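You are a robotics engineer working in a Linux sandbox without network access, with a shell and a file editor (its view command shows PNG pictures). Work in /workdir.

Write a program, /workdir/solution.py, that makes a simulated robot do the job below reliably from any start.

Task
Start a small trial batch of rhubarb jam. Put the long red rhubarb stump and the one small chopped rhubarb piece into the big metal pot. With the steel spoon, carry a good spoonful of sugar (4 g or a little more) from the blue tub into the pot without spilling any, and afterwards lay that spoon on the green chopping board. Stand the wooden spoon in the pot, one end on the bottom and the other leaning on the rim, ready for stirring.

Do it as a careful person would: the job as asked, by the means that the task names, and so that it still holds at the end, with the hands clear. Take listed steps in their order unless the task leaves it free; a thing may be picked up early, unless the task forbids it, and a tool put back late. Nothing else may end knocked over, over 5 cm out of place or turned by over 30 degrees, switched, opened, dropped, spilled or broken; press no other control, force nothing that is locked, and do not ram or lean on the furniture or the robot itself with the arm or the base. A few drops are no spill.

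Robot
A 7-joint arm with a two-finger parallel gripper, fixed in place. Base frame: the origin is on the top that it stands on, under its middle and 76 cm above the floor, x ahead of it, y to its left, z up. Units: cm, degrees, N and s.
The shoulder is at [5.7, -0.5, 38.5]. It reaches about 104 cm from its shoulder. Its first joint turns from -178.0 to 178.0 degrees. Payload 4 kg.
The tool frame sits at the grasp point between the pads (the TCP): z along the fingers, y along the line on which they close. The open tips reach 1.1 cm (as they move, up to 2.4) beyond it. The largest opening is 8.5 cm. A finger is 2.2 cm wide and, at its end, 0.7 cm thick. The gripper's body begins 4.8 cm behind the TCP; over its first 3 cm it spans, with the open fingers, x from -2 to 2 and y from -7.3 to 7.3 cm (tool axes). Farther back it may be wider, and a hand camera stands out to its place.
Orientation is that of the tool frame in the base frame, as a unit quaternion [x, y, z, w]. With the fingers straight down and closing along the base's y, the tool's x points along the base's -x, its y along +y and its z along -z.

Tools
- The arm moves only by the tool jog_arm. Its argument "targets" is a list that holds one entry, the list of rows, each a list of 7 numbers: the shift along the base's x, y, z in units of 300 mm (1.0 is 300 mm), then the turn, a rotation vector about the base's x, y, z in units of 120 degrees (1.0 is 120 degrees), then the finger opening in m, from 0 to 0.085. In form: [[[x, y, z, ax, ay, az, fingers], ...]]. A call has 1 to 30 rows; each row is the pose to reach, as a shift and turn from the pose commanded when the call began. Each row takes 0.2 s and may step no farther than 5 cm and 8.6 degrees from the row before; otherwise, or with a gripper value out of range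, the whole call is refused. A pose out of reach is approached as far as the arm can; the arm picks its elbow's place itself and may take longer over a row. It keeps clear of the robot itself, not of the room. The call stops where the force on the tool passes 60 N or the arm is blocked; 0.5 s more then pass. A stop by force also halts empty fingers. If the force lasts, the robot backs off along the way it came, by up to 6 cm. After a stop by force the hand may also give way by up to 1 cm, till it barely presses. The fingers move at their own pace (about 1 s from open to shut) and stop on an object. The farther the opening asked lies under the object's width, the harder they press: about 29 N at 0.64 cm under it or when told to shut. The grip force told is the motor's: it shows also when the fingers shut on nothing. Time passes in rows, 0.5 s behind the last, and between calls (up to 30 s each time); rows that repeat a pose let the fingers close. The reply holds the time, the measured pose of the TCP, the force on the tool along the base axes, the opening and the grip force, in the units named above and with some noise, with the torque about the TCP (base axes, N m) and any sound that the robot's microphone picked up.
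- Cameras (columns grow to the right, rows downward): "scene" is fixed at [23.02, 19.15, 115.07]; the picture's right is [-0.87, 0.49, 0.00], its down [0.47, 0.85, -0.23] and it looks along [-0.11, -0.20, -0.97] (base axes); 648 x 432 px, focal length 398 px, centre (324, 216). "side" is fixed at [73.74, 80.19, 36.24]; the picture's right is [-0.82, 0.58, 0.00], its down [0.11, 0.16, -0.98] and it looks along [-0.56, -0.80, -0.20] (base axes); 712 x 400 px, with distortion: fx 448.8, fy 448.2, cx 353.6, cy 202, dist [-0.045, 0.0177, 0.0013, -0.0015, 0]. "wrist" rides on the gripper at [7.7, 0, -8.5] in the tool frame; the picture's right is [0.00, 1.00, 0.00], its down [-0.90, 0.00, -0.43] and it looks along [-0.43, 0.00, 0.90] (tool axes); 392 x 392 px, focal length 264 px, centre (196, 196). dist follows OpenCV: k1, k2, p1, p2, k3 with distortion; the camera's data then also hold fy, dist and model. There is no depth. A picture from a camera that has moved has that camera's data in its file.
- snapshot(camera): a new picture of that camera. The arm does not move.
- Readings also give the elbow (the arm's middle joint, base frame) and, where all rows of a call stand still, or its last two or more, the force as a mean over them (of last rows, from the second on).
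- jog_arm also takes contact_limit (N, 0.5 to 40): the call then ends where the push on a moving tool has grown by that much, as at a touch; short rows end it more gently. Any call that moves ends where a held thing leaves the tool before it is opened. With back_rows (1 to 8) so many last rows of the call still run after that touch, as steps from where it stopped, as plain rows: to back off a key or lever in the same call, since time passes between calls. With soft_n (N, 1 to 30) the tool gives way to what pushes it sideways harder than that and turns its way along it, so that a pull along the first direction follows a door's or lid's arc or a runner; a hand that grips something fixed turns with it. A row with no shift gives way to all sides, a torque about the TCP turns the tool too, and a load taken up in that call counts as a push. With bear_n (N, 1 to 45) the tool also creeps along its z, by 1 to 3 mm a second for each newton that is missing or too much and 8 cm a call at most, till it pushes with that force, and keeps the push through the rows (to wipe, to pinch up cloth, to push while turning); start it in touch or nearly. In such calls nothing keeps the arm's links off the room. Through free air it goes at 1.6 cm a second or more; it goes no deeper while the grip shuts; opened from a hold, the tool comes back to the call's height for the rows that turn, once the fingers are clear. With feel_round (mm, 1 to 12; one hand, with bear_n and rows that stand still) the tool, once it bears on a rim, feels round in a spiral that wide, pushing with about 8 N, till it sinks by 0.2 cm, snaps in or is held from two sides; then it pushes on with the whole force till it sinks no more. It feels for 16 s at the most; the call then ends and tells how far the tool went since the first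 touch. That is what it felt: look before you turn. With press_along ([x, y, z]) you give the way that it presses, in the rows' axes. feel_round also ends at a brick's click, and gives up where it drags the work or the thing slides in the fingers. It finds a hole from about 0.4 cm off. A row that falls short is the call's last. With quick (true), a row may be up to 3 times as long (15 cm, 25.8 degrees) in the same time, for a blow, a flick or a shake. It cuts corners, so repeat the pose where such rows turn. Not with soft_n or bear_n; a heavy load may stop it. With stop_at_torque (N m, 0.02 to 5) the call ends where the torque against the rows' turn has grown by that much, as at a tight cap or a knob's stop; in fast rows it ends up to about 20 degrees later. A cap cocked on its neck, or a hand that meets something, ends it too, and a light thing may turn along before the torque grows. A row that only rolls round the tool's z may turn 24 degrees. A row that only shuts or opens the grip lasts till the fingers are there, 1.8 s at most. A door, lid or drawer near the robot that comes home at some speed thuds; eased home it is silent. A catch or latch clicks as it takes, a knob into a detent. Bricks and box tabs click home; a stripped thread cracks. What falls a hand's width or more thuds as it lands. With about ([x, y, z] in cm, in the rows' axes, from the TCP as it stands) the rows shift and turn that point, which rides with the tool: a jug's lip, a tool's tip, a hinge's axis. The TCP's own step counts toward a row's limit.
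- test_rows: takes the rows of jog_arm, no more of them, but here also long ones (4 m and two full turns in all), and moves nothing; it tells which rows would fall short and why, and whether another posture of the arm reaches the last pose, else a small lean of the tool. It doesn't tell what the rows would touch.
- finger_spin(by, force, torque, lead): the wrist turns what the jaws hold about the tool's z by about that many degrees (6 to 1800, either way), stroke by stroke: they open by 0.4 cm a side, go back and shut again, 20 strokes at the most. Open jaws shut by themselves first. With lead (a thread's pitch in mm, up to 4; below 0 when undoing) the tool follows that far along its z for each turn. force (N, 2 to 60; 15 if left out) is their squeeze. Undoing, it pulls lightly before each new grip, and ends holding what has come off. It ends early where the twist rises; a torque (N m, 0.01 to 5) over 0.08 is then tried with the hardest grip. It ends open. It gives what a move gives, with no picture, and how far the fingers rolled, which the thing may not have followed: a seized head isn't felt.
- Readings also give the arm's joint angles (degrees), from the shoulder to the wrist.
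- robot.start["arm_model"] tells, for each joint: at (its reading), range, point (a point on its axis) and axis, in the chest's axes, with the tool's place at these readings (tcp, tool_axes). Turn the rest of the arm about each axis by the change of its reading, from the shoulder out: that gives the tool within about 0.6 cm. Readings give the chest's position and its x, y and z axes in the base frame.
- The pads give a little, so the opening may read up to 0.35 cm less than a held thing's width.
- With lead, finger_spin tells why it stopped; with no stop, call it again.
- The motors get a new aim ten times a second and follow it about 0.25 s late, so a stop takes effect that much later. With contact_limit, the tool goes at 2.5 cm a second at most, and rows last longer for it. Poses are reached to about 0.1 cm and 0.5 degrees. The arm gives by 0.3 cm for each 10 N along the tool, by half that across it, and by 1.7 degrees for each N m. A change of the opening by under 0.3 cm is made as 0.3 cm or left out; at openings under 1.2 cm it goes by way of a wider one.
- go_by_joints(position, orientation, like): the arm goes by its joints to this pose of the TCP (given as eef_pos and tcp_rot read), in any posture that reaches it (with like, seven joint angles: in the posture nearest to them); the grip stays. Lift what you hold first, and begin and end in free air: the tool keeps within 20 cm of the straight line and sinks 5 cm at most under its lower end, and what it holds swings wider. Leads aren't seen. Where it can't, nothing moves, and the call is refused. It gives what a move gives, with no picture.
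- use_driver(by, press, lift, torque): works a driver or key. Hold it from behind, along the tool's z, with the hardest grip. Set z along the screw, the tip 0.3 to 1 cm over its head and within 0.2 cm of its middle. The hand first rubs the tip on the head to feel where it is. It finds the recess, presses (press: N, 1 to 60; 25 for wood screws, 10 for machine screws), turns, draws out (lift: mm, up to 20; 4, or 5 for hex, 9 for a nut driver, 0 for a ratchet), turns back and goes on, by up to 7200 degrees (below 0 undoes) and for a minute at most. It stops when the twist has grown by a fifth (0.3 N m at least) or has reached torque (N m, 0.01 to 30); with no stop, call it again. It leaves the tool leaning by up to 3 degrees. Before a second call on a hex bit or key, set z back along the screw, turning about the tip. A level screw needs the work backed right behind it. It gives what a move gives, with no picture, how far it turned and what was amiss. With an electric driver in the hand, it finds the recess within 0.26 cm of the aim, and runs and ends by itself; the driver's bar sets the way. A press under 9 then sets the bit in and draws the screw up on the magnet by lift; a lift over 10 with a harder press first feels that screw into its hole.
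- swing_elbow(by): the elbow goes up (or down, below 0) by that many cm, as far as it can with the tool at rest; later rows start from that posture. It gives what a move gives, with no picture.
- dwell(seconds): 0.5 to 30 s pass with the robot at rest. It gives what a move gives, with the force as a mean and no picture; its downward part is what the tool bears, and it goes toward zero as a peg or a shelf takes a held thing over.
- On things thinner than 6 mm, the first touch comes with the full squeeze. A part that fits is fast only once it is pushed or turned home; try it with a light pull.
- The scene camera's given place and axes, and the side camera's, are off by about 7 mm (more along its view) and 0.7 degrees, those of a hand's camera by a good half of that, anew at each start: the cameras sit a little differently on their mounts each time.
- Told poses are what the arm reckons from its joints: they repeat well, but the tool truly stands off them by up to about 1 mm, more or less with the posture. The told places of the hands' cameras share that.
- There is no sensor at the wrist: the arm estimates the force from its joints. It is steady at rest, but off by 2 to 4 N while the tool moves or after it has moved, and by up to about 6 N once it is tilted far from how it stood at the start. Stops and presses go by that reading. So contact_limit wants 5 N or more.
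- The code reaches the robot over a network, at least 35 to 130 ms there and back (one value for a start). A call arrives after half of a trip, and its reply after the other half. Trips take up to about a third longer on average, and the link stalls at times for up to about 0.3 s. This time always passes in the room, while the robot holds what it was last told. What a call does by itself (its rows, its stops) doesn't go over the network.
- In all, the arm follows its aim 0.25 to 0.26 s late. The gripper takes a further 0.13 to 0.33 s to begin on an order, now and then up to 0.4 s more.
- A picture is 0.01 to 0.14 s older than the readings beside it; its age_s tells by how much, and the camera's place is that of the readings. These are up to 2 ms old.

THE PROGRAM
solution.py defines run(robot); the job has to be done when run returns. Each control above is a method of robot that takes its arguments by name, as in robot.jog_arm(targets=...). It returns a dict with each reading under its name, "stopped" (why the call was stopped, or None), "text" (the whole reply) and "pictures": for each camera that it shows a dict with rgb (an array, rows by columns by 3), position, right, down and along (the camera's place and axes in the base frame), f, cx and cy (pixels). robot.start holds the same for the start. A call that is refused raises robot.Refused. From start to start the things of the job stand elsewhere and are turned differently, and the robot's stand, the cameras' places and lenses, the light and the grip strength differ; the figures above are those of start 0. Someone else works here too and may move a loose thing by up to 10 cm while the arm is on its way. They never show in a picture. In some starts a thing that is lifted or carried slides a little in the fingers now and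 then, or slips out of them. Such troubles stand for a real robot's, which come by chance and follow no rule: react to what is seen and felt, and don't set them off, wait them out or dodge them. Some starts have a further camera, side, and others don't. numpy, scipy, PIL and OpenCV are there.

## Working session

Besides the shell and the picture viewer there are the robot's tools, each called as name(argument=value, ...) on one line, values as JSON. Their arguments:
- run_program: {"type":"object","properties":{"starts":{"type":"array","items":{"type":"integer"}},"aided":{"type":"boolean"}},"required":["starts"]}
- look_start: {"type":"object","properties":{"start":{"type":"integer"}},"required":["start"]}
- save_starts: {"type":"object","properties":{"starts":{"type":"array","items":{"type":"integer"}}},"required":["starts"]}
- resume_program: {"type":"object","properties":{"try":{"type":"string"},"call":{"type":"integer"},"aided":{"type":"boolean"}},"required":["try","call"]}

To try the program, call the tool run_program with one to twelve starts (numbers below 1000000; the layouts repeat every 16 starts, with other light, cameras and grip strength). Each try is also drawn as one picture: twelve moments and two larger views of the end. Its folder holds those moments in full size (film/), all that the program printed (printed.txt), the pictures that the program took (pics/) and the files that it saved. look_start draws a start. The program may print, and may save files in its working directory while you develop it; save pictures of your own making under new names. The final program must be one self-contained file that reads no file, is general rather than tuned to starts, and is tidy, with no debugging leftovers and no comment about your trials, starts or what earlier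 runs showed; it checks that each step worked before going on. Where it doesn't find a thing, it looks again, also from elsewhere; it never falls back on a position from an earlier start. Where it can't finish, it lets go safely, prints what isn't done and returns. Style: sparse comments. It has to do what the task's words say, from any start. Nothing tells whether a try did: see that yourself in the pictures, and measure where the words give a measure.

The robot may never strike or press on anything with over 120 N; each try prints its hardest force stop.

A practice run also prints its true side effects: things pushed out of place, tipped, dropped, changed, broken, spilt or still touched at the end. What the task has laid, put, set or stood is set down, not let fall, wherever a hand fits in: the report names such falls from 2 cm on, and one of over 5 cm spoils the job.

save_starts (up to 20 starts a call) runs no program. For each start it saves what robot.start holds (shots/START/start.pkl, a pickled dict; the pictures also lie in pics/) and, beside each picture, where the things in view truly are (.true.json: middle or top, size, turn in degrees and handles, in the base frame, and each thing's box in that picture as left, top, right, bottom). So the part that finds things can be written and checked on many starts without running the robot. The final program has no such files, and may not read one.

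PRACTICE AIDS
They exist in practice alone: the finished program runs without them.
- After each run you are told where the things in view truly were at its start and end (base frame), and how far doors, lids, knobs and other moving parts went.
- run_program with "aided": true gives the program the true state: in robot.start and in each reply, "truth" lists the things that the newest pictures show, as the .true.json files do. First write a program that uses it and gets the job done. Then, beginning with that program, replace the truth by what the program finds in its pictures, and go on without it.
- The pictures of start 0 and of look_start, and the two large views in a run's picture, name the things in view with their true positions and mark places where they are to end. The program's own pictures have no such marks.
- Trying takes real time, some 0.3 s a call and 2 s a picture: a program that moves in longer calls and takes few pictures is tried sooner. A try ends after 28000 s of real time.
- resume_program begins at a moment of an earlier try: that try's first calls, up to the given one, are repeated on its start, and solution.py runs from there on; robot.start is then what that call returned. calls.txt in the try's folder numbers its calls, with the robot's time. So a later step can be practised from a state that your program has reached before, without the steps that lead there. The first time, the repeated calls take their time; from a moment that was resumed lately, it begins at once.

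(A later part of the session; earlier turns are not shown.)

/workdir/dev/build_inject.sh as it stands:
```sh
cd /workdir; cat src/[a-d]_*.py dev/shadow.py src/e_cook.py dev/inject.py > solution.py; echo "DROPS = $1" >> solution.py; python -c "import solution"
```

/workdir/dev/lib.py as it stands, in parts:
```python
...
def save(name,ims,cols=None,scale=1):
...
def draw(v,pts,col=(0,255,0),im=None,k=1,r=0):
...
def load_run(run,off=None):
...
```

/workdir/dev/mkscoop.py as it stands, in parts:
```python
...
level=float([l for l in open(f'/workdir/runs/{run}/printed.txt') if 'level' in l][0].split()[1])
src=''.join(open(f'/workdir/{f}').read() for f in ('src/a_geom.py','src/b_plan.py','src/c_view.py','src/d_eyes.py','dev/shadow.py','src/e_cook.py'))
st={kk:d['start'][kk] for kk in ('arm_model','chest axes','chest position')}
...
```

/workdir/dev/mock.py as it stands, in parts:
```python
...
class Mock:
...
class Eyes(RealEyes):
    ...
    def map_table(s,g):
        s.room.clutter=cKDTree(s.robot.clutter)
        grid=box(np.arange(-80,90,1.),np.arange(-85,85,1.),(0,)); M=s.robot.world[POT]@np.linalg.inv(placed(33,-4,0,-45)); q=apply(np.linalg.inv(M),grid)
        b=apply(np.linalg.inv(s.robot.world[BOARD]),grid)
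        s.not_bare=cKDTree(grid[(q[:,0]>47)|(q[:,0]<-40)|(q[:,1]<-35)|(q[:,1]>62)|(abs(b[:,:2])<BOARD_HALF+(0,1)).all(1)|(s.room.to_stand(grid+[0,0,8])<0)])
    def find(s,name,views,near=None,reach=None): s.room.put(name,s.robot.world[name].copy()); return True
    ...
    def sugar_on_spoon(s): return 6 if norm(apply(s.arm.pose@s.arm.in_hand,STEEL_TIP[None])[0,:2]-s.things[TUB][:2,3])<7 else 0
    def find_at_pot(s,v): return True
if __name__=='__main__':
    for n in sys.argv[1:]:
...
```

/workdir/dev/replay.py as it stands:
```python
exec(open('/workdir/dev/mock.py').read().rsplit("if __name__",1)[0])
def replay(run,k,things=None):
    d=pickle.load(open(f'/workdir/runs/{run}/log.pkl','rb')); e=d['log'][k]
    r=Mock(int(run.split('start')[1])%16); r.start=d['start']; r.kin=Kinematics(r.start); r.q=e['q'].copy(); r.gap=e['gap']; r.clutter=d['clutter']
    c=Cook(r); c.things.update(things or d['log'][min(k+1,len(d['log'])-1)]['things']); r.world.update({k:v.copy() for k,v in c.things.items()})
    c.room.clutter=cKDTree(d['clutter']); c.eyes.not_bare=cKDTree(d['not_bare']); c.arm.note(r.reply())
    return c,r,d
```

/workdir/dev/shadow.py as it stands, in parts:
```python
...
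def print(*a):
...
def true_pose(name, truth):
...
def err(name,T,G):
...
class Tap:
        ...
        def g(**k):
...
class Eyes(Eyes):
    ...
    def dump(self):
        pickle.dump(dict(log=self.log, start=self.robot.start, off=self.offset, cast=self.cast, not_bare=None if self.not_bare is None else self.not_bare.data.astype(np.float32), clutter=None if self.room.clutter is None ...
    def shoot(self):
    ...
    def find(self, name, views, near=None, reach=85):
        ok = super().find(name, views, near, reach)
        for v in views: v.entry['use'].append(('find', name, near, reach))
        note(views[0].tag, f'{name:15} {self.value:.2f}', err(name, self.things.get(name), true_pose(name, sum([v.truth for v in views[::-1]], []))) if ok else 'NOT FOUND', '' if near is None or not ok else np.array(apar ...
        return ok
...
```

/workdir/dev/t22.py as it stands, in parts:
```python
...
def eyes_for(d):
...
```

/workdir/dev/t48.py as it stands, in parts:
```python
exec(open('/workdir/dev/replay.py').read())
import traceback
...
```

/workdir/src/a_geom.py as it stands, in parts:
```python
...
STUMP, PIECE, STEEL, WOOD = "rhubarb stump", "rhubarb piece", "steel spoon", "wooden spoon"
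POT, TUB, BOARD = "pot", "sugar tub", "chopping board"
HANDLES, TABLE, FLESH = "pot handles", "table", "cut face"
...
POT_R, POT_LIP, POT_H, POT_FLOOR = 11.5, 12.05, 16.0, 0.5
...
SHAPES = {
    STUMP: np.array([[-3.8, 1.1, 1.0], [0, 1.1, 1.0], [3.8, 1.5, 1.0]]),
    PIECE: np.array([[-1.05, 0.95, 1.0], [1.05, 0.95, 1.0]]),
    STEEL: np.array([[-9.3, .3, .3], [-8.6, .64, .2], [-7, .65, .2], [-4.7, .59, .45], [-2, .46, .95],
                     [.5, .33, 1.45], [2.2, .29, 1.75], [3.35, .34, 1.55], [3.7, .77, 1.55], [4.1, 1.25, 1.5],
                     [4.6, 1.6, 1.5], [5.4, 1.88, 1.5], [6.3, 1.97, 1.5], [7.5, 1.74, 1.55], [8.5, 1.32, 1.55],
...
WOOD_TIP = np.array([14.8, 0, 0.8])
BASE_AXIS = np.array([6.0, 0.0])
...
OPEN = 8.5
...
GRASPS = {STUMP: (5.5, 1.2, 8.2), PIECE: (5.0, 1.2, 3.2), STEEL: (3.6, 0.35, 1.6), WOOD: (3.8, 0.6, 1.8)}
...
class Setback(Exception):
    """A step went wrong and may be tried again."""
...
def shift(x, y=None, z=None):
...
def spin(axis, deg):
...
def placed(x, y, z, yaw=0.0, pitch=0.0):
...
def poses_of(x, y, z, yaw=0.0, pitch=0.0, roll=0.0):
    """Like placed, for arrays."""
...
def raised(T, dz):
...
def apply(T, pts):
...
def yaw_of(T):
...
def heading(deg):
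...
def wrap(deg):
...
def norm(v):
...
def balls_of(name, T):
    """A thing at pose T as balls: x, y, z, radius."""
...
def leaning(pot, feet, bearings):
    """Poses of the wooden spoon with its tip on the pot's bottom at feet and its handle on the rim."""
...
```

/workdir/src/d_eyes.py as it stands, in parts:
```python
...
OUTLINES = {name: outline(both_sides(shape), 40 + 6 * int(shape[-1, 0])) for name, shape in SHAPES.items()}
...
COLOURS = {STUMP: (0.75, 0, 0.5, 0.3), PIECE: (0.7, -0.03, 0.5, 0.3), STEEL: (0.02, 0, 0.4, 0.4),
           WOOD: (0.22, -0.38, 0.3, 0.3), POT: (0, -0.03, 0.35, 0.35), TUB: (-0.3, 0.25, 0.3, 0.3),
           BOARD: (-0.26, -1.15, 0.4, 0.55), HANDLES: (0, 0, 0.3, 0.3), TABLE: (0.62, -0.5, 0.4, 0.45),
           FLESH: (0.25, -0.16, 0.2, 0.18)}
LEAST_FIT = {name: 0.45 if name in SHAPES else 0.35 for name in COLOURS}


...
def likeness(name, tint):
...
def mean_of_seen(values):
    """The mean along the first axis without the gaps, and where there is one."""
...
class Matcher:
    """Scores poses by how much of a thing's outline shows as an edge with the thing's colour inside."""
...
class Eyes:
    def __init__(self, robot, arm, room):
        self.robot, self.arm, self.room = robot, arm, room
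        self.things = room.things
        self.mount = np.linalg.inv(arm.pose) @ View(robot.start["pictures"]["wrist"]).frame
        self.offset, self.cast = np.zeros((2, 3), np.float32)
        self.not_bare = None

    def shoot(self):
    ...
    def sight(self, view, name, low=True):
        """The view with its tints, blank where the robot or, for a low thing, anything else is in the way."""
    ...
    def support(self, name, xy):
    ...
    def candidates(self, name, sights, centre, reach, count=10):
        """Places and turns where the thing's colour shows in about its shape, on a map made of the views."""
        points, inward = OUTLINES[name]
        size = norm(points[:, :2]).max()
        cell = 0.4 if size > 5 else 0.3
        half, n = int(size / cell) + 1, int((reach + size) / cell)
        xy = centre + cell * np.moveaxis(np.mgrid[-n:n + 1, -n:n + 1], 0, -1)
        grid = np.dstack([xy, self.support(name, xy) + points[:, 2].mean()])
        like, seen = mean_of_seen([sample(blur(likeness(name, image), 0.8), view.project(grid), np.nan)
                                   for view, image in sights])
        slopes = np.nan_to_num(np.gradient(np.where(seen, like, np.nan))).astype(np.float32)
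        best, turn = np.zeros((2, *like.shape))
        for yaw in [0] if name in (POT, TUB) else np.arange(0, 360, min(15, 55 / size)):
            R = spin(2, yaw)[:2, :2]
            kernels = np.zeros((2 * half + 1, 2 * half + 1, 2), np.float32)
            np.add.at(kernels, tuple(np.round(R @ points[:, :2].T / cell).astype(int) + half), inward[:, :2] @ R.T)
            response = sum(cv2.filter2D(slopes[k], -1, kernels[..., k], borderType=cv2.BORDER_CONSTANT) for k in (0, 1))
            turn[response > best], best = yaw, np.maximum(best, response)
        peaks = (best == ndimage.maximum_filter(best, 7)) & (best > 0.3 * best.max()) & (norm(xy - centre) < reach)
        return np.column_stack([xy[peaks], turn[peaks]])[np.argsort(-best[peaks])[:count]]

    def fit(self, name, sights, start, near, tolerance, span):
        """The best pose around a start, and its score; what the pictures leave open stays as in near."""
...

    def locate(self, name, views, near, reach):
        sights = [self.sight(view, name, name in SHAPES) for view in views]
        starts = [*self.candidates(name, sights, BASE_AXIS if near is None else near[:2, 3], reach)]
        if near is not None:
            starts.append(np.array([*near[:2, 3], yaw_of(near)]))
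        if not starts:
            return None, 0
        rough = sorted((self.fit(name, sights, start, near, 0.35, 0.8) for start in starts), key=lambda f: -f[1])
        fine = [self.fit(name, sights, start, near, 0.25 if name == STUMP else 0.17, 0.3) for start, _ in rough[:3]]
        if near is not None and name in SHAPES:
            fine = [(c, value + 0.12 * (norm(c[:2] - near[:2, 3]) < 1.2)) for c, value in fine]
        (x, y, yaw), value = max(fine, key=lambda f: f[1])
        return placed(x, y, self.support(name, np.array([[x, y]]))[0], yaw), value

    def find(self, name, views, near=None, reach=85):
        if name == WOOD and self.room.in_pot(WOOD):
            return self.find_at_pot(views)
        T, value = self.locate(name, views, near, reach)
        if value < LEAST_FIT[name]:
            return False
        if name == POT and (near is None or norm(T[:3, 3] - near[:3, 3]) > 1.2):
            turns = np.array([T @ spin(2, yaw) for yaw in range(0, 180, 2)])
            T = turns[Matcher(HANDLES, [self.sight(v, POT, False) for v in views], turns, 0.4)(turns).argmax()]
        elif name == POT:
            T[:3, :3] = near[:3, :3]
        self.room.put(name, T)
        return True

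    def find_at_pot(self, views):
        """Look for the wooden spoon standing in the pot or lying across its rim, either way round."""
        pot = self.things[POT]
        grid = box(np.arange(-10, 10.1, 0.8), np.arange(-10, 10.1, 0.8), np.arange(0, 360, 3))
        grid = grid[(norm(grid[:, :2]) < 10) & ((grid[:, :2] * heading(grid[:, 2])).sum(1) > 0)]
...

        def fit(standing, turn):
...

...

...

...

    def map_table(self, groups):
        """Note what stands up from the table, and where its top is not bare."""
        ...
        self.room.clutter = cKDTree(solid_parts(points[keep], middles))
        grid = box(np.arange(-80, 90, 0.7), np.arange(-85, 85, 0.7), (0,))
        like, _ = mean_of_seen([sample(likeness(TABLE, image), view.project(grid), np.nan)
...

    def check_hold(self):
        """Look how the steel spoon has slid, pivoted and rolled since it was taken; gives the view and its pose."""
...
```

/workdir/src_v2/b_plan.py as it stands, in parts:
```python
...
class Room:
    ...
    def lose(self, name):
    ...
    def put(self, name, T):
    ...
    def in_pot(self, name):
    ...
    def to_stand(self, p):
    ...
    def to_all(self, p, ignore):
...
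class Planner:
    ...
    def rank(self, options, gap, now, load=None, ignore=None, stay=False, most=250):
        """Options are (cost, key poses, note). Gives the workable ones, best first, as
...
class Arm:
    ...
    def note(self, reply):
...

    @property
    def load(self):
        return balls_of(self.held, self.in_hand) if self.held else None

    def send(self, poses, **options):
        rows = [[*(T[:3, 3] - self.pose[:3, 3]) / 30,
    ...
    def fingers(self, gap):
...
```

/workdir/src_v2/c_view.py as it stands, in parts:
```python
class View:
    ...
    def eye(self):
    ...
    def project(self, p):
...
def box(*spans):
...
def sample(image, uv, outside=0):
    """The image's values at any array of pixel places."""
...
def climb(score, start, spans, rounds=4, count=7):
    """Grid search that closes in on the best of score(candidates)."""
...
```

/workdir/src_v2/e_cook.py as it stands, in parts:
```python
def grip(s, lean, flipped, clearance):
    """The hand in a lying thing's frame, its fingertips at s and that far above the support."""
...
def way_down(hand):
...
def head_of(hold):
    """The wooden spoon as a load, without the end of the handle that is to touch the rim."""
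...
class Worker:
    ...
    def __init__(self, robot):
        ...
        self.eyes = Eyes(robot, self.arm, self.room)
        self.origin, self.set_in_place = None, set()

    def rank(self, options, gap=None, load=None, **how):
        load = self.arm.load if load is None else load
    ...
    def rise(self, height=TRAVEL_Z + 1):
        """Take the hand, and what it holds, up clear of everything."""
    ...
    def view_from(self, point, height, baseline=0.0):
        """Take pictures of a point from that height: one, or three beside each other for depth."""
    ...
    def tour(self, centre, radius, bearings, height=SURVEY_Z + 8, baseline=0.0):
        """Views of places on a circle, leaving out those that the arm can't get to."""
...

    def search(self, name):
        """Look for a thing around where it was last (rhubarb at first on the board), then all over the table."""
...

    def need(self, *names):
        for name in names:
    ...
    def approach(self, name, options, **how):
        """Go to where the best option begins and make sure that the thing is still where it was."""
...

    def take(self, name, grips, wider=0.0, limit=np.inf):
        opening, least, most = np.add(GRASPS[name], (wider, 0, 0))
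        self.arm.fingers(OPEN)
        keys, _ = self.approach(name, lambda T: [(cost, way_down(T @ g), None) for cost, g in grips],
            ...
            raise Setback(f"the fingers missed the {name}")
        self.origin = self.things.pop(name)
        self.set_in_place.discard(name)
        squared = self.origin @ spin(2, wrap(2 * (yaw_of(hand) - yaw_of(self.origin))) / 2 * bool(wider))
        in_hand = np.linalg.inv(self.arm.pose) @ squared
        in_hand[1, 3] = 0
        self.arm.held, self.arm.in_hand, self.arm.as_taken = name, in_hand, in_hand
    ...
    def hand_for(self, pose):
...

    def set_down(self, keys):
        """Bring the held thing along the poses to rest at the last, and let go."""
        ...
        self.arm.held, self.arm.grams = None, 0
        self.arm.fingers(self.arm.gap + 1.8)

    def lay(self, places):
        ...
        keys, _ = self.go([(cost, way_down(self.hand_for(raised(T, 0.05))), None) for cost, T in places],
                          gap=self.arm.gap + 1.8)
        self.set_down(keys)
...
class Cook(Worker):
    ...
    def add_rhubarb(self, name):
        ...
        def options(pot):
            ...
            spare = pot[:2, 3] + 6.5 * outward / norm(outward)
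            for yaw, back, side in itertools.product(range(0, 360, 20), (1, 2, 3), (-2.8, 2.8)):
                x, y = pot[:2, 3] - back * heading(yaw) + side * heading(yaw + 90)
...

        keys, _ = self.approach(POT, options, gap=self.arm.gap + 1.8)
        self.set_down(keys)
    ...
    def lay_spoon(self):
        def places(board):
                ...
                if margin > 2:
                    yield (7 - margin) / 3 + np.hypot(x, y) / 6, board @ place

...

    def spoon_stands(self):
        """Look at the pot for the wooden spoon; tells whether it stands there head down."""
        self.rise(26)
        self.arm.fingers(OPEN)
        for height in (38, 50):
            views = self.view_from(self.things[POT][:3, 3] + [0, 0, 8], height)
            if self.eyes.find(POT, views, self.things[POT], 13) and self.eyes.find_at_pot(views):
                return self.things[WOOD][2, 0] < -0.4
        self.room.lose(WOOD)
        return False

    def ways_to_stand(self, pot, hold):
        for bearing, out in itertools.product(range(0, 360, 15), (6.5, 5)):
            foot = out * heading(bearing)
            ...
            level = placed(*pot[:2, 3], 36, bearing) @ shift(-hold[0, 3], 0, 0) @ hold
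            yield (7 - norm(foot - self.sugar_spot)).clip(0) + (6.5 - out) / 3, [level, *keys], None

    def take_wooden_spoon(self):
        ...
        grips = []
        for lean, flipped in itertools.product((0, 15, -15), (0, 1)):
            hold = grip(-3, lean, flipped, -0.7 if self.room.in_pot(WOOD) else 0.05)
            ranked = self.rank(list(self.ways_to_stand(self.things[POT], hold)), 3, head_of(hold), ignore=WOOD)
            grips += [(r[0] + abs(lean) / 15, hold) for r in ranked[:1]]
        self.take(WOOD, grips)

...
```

```bash
cd /workdir && cat > dev/t50.py <<'EOF'
exec(open('dev/t22.py').read().rsplit('if __name__',1)[0])
d=load_run('023_start60'); e=eyes_for(d); e.room.clutter=cKDTree(d['clutter']); ims=[]
for ks in ([45],[46],[47],[45,46,47]):
    vs=[d['views'][k] for k in ks]; v=vs[0]; e.things.update(v.e['things']); G=true_pose(STEEL,v.e['truth']); S=[e.sight(v,STEEL) for v in vs]
    c,val=e.fit(STEEL,S,[*G[:2,3],yaw_of(G)],None,.35,.8); c2,val2=e.fit(STEEL,S,c,None,.17,.3)
    pot=e.things[POT]; g=box(np.arange(-7,7.1,.6),np.arange(-7,7.1,.6),np.arange(0,360,4)); g=g[norm(g[:,:2])<7]; t=time.time()
    m=Matcher(STEEL,S,pot,.35); sc=np.concatenate([m(poses_of(*(pot[:2,3]+p[:,:2]).T,.5,p[:,2])) for p in np.array_split(g,10)])
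    far=abs(wrap(2*(g[:,2]-yaw_of(G))))>30
    print(ks,c-[*G[:2,3],yaw_of(G)],round(val,2),round(val2,2),'grid',g[sc.argmax()]+[*pot[:2,3],0],sc.max(),sc[far].max(),time.time()-t)
    im=v.rgb.copy(); im[np.isnan(S[0][1][...,0])]*=.4; ims.append(draw(v,apply(placed(*c2[:2],.5,c2[2]),OUTLINES[STEEL][0]),im=im))
save('pick',ims[:3],3,1.1)
EOF
python dev/t50.py
```

```text
[45] [ 0.47 -0.31  1.09] 0.47 0.39 grid [ 33.72  -1.98 108.  ] 0.39883392231619513 0.2284952688263208 0.5571343898773193
[46] [ 0.53 -0.27  1.29] 0.53 0.49 grid [ 34.32  -3.18 108.  ] 0.44450896510884547 0.2655438534790672 0.5580577850341797
[47] [ 0.6  -0.13 -0.61] 0.41 0.37 grid [ 34.32  -3.18 108.  ] 0.3740181697173279 0.26402614239004224 0.6054673194885254
[45, 46, 47] [ 0.53 -0.27  1.02] 0.47 0.43 grid [ 34.32  -3.18 108.  ] 0.3959593930030629 0.23287287993679492 1.3937675952911377
```

View /workdir/pics/pick.png

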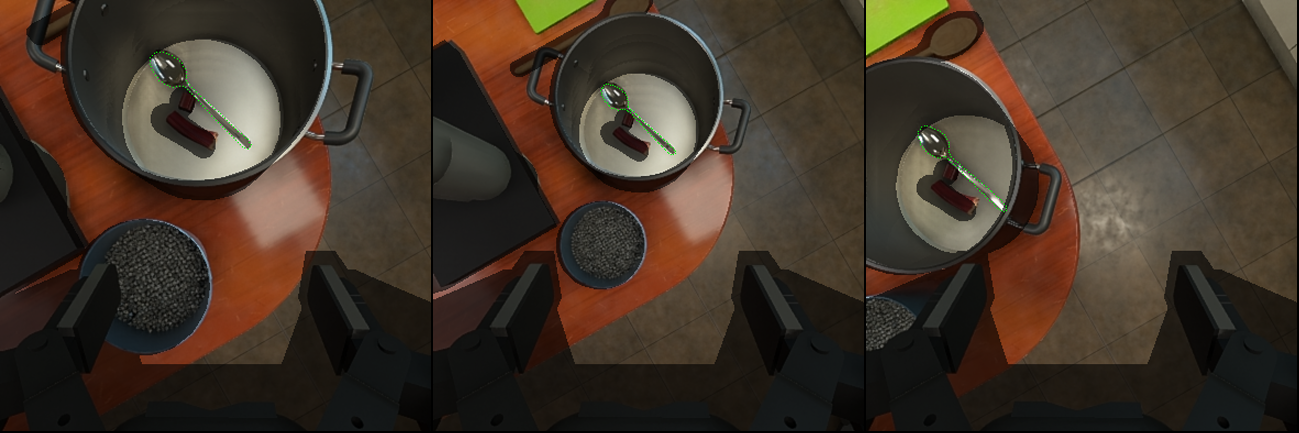

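```bash
cd /workdir && python - <<'EOF'
s=open('src/d_eyes.py').read()
s=s.replace("LEAST_FIT = {name: 0.45 if name in SHAPES else 0.35 for name in COLOURS}\n","")
s=s.replace("        self.not_bare = None\n","        self.bare_map = self.hunch = None\n")
s=s.replace("""        peaks = (best == ndimage.maximum_filter(best, 7)) & (best > 0.3 * best.max()) & (norm(xy - centre) < reach)
""","""        if name in SHAPES and self.bare_map is not None:
            best[(self.bareness(xy) < -5) & (self.support(name, xy) == 0)] = 0
        peaks = (best == ndimage.maximum_filter(best, 7)) & (best > 0.3 * best.max()) & (norm(xy - centre) < reach)
""")
a=s.index('    def locate'); b=s.index('    def map_table')
s=s[:a]+'''    def fits_lying(self, name, views, near, reach):
        sights = [self.sight(view, name, name in SHAPES) for view in views]
        starts = [*self.candidates(name, sights, BASE_AXIS if near is None else near[:2, 3], reach)]
        if near is not None:
            starts.append(np.array([*near[:2, 3], yaw_of(near)]))
        rough = sorted((self.fit(name, sights, start, near, 0.35, 0.8) for start in starts), key=lambda f: -f[1])
        for start, _ in rough[:3]:
            (x, y, yaw), value = self.fit(name, sights, start, near, 0.25 if name == STUMP else 0.17, 0.3)
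            yield placed(x, y, self.support(name, np.array([[x, y]]))[0], yaw), value

    def fits_at_pot(self, name, views):
        """The steel spoon lying in the pot; the wooden one standing in it or lying across its rim."""
        pot = self.things[POT]
        grid = box(np.arange(-10, 10.1, 0.8), np.arange(-10, 10.1, 0.8), np.arange(0, 360, 3))
        grid = grid[(norm(grid[:, :2]) < 10) & ((grid[:, :2] * heading(grid[:, 2])).sum(1) > 0)]
        matcher = Matcher(name, [self.sight(view, name, name == STEEL) for view in views], raised(pot, 8), 0.35)
        for stands, turn in itertools.product((False, True) if name == WOOD else (False,), (0, 180)):
            def poses(c):
                flat = poses_of(*(pot[:2, 3] + c[:, :2]).T, POT_H if name == WOOD else POT_FLOOR, c[:, 2])
                return (leaning(pot, c[:, :2], c[:, 2]) if stands else flat) @ spin(2, turn)

            def score(c):
                return np.concatenate([matcher(poses(part)) for part in np.array_split(c, 10)])

            best, value = climb(score, grid[score(grid).argmax()], (0.6, 0.6, 3), 2)
            yield poses(best[None])[0], value

    def find(self, name, views, near=None, reach=85):
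        """Note where a thing is. A single view has to show a small thing well, unless it is where expected."""
        def merit(fit):
            expected = near is not None and norm(fit[0][:3, 3] - near[:3, 3]) < 1.2
            return fit[1] - (0.35 if expected or name not in SHAPES or len(views) > 2 else 0.5)

        fits = [(None, 0)] if near is None else [(near, 0)]
        fits += self.fits_lying(name, views, near, reach)
        if name in (STEEL, WOOD) and POT in self.things and (name in self.room.lost or self.room.in_pot(name)):
            fits += self.fits_at_pot(name, views)
        self.hunch, best = max(fits, key=lambda fit: fit[1]), max(fits, key=merit)
        if merit(best) < 0:
            return False
        T = best[0]
        if name == POT and (near is None or norm(T[:3, 3] - near[:3, 3]) > 1.2):
            turns = np.array([T @ spin(2, yaw) for yaw in range(0, 180, 2)])
            T = turns[Matcher(HANDLES, [self.sight(v, POT, False) for v in views], turns, 0.4)(turns).argmax()]
        elif name == POT:
            T[:3, :3] = near[:3, :3]
        self.room.put(name, T)
        return True

'''+s[b:]
s=s.replace("        fits = [(None, 0)] if near is None else [(near, 0)]\n        fits += self.fits_lying(name, views, near, reach)\n","        fits = [(near, 0), *self.fits_lying(name, views, near, reach)]\n")
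a=s.index('        grid = box(np.arange(-80, 90, 0.7)'); b=s.index('    def check_hold')
s=s[:a]+'''        grid = np.dstack([*np.meshgrid(*[np.arange(-90, 90, 0.6)] * 2), np.zeros((300, 300))])
        like, _ = mean_of_seen([sample(likeness(TABLE, image), view.project(grid), np.nan)
                                for view, image in (self.sight(v, TABLE) for v in middles)])
        bare = (like > 0.35) | (cKDTree(balls_of(STEEL, self.things[STEEL])[:, :3]).query(grid)[0] < 4)
        self.bare_map = 0.6 * (ndimage.distance_transform_edt(bare) - ndimage.distance_transform_edt(~bare))

    def bareness(self, xy):
        """How far places lie within the bare part of the table; negative outside of it."""
        return sample(np.float32(self.bare_map), (xy + 90) / 0.6, -99)

    def bare_places(self, name, around):
        """Poses near a place where the thing would lie on the bare table with room about it."""
        x, y, yaw = box(np.arange(-28, 29, 4), np.arange(-28, 29, 4), np.arange(0, 360, 30)).T
        places = poses_of(x + around[0, 3], y + around[1, 3], 0, yaw)
        points = apply(places, balls_of(name, np.eye(4))[:, :3])
        free = (self.bareness(points[..., :2]) > 4.5) & (self.room.to_all(points, name) > 4)
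        return places[(free & (self.support(name, points[..., :2]) == 0)).all(1)]

'''+s[b:]
open('src/d_eyes.py','w').write(s)

s=open('src/e_cook.py').read()
a=s.index('    def search'); b=s.index('    def need')
s=s[:a]+'''    def spot(self, name, views, near=None, reach=85):
        """Find a thing in the views; a doubtful match has to be borne out from close by."""
        if self.eyes.find(name, views, near, reach):
            return True
        place, value = self.eyes.hunch
        if value > 0.28 and self.room.clutter:
            with contextlib.suppress(NoWay):
                return self.eyes.find(name, views + self.view_from(place[:3, 3], 28, 5), place, 5)
        return False

    def search(self, name):
        """Look for a thing around where it was last (rhubarb at first on the board), then all over the table."""
        self.room.lose(name)
        last = self.room.lost.get(name, self.things.get(BOARD))
        self.rise()
        if last is not None and self.room.clutter:
            for radius, bearings, height in ((0, [0], 30), (0, [0], 45), (20, range(0, 360, 60), 36)):
                for views in self.tour(last[:2, 3], radius, bearings, height):
                    if self.spot(name, views, last, 25 + radius):
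                        return
        for radius, bearings in ((45, (80, 30, -20, -70)), (65, (-30, 15, 60)), (40, (105, 140, 175, -110))):
            for views in self.tour(BASE_AXIS, radius, bearings):
                if self.spot(name, views):
                    return
        raise Setback(f"the {name} is nowhere to be seen")

'''+s[b:]
s=s.replace("""    def take(self, name, grips, wider=0.0, limit=np.inf):
        opening, least, most = np.add(GRASPS[name], (wider, 0, 0))
""","""    def take(self, name, grips, opening=None, limit=np.inf):
        opening, least, most = opening or GRASPS[name][0], *GRASPS[name][1:]
""")
s=s.replace("""        self.origin = self.things.pop(name)
        self.set_in_place.discard(name)
        squared = self.origin @ spin(2, wrap(2 * (yaw_of(hand) - yaw_of(self.origin))) / 2 * bool(wider))
        in_hand = np.linalg.inv(self.arm.pose) @ squared
""","""        self.origin = self.things.pop(name)
        self.set_in_place.discard(name)
        self.taken_from[name].append(self.origin[:3, 3])
        in_hand = np.linalg.inv(self.arm.pose) @ self.origin
""")
s=s.replace("""        self.origin, self.set_in_place = None, set()
""","""        self.origin, self.set_in_place = None, set()
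        self.taken_from = {name: [] for name in SHAPES}
""")
s=s.replace("""    def set_down(self, keys):""","""    def reuse(self, name, place):
        \"\"\"A cost for putting a thing back on a spot that it was taken up from, as after a fall.\"\"\"
        return sum(3 * max(0, 6.5 - norm(place[:3, 3] - spot)) for spot in self.taken_from[name])

    def set_down(self, keys):""")
s=s.replace("self.arm.fingers(self.arm.gap + 1.8)","self.arm.fingers(self.arm.released)").replace("gap=self.arm.gap + 1.8","gap=self.arm.released")
a=s.index('            for yaw, back, side in'); b=s.index('        keys, _ = self.approach(POT, options, gap')
s=s[:a]+'''            x, y, yaw = box(np.arange(-6, 6.1, 1.5), np.arange(-6, 6.1, 1.5), np.arange(0, 360, 20)).T
            for place in poses_of(pot[0, 3] + x, pot[1, 3] + y, POT_FLOOR + 0.05, yaw)[np.hypot(x, y) < 7]:
                crowding, hand = max(0, 11 - norm(place[:2, 3] - spare)) / 2, self.hand_for(place)
                yield crowding + self.reuse(name, place), [raised(hand, dz) for dz in (30, 18, 3, 0)], None

'''+s[b:]
s=s.replace("yield (7 - margin) / 3 + np.hypot(x, y) / 6, board @ place","yield (7 - margin) / 3 + np.hypot(x, y) / 6 + self.reuse(STEEL, board @ place), board @ place")
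s=s.replace("""            yield (7 - norm(foot - self.sugar_spot)).clip(0) + (6.5 - out) / 3, [level, *keys], None
""","""            cost = (7 - norm(foot - self.sugar_spot)).clip(0) + (6.5 - out) / 3
            yield cost + self.reuse(WOOD, rest @ shift(-WOOD_TIP)), [level, *keys], None
""")
a=s.index('    def spoon_stands'); b=s.index('    def ways_to_stand')
s=s[:a]+'''    def spoon_stands(self):
        """Look at the pot for the wooden spoon; tells whether it stands there head down."""
        self.rise(26)
        self.arm.fingers(OPEN)
        for height in (38, 50):
            pot = self.things[POT]
            views = self.view_from(pot[:3, 3] + [0, 0, 8], height)
            if self.eyes.find(POT, views, pot, 13) and self.eyes.find(WOOD, views, self.things.get(WOOD, pot), 35):
                return self.things[WOOD][2, 0] < -0.4
        self.room.lose(WOOD)
        return False

'''+s[b:]
s=s.replace("""        for lean, flipped in itertools.product((0, 15, -15), (0, 1)):
            hold = grip(-3, lean, flipped, -0.7 if self.room.in_pot(WOOD) else 0.05)
            ranked = self.rank(list(self.ways_to_stand(self.things[POT], hold)), 3, head_of(hold), ignore=WOOD)
            grips += [(r[0] + abs(lean) / 15, hold) for r in ranked[:1]]
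""","""        for s, lean, flipped in itertools.product((-3, 1, -7), (0, 15, -15), (0, 1)):
            hold = grip(s, lean, flipped, -0.7 if self.room.in_pot(WOOD) else 0.05)
            ranked = self.rank(list(self.ways_to_stand(self.things[POT], hold)), 3, head_of(hold), ignore=WOOD)
            grips += [(r[0] + abs(lean) / 15 + abs(s + 3), hold) for r in ranked[:1]]
""")
open('src/e_cook.py','w').write(s)

s=open('src/b_plan.py').read()
s=s.replace("""    def send(self""","""    @property
    def released(self):
        return min(OPEN, self.gap + 1.8)

    def send(self""")
open('src/b_plan.py','w').write(s)

s=open('dev/mock.py').read()
s=s.replace("grid=box(np.arange(-80,90,1.),np.arange(-85,85,1.),(0,));","grid=np.dstack([*np.meshgrid(*[np.arange(-90, 90, 0.6)] * 2), np.zeros((300, 300))]).reshape(-1,3);")
s=s.replace("s.not_bare=cKDTree(grid[(q[:,0]>47)","bare=~((q[:,0]>47)").replace("(s.room.to_stand(grid+[0,0,8])<0)])","(s.room.to_stand(grid+[0,0,8])<0)).reshape(300,300)\n        s.bare_map = 0.6 * (ndimage.distance_transform_edt(bare) - ndimage.distance_transform_edt(~bare))")
s=s.replace("    def find_at_pot(s,v): return True\n","")
open('dev/mock.py','w').write(s)

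s=open('dev/shadow.py').read()
s=s.replace("not_bare=None if self.not_bare is None else self.not_bare.data.astype(np.float32)","bare_map=None if self.bare_map is None else self.bare_map.astype(np.float32)")
a=s.index("    def locate"); b=s.index("    def find(")
s=s[:a]+s[b:]
s=s.replace("f'{name:15} {self.value:.2f}',","f'{name:15} {self.hunch[1]:.2f}',").replace("if ok else 'NOT FOUND',","if ok else 'NOT FOUND ' + err(name, self.hunch[0], true_pose(name, sum([v.truth for v in views[::-1]], []))),")
s=s.replace("note(views[0].tag,","note(views[-1 if len(views) == 4 else 0].tag + 'v' * (len(views) == 4),")
s=s[:s.index("    def find_at_pot")]
open('dev/shadow.py','w').write(s)
s=open('dev/replay.py').read()
s=s.replace("c.eyes.not_bare=cKDTree(d['not_bare'])","c.eyes.bare_map=d.get('bare_map')")
open('dev/replay.py','w').write(s)
EOF
cat > dev/reach.py <<'EOF'
exec(open('/workdir/dev/mock.py').read().rsplit("if __name__",1)[0])
def fam(name,skews,ss,leans,tilts=(0,)):
    return [(abs(l)/8+abs(k)/15, shift(s,0,0)@spin(2,side+k)@grip(0,l,0,0)) for k in skews for s in ss for side in range(0,360,90 if name==PIECE else 180) for l in leans]
L=(0,10,-10,20,30,40,50)
F={STUMP:[('norm',5.5,fam(STUMP,[0],[0],(0,10,-10,20,30))),('skew5.5',5.5,fam(STUMP,[-30,-15,0,15,30],[0,-2,2],L)),('tight4.2',4.2,fam(STUMP,[-10,0,10],[0,-2,2],L)),('sk7.5',7.5,fam(STUMP,[-55,-40,40,55],[0],L)),('ends',8.5,fam(STUMP,[70,80,90,100,110],[0],L))],
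   PIECE:[('norm',5,fam(PIECE,[0],[0],(0,10,-10,20,30))),('skew5',5,fam(PIECE,[-30,-15,0,15,30,45],[0],L)),('skew4',4,fam(PIECE,[-30,-15,0,15,30,45],[0],L))]}
if __name__=='__main__':
  name={'s':STUMP,'p':PIECE}[sys.argv[1]]; rng=np.random.default_rng(0)
  for zone in ('in','out'):
    rows=[]
    for n in (0,10,4):
        r=Mock(n); c=Cook(r); c.things.update({k:r.world[k] for k in (POT,TUB,BOARD,WOOD,STEEL)}); c.eyes.map_table(None); pot=c.things[POT]
        toward=np.degrees(np.arctan2(*(c.things[BOARD]-pot)[1::-1,3])); cnt=0
        while cnt<20:
            rad=np.sqrt(rng.uniform(0,11**2)) if zone=='in' else rng.uniform(12,20); a=toward+(rng.uniform(-100,100) if zone=='in' else rng.uniform(-40,25))
            T=placed(*(pot[:2,3]+rad*heading(a)),.5*(zone=='in'),rng.uniform(0,360)); b=balls_of(name,T)
            if (c.room.to_all(b[:,:3],name)-b[:,3]).min()<-.1: continue
            c.things[name]=T; cnt+=1
            rows.append([rad]+[bool(c.rank([(k,way_down(T@g),None) for k,g in G],gap=o,ignore=name)) for _,o,G in F[name]])
    R=np.array(rows); print(name,zone,{f[0]:R[:,i+1].mean().round(2) for i,f in enumerate(F[name])},'cum',np.maximum.accumulate(R[:,1:],1).mean(0),'first+each',np.maximum(R[:,1:2],R[:,1:]).mean(0),'last+each',np.maximum(R[:,-1:],R[:,1:]).mean(0),'failed radii',np.sort(R[~R[:,1:].any(1),0]).round(1))
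EOF
export OMP_NUM_THREADS=1 OPENBLAS_NUM_THREADS=1; python dev/reach.py s > /tmp/a.txt 2>&1 & python dev/reach.py p > /tmp/b.txt 2>&1; wait; cat /tmp/a.txt /tmp/b.txt | sed 's/np.float64//g'
```

```text
rhubarb stump in {'norm': (0.4), 'skew5.5': (0.72), 'tight4.2': (0.6), 'sk7.5': (0.75), 'ends': (0.57)} cum [0.4  0.72 0.72 0.78 0.9 ] first+each [0.4  0.72 0.6  0.78 0.72] last+each [0.72 0.87 0.8  0.87 0.57] failed radii [7.6 7.7 7.7 8.  8.1 8.3]
rhubarb stump out {'norm': (0.37), 'skew5.5': (0.75), 'tight4.2': (0.7), 'sk7.5': (0.77), 'ends': (0.63)} cum [0.37 0.75 0.78 0.83 0.95] first+each [0.37 0.75 0.7  0.78 0.87] last+each [0.87 0.95 0.95 0.9  0.63] failed radii [12.9 14.2 19.8]
rhubarb piece in {'norm': (0.38), 'skew5': (0.72), 'skew4': (0.73)} cum [0.38 0.72 0.73] first+each [0.38 0.72 0.73] last+each [0.73 0.73 0.73] failed radii [ 7.7  7.7  7.8  8.   8.1  8.2  8.3  8.4  8.8  9.   9.6  9.9 10.  10.  10.2 10.2]
rhubarb piece out {'norm': (0.43), 'skew5': (0.88), 'skew4': (0.88)} cum [0.43 0.88 0.88] first+each [0.43 0.88 0.88] last+each [0.88 0.88 0.88] failed radii [12.9 13.  13.1 13.5 13.6 19.8 20. ]
```

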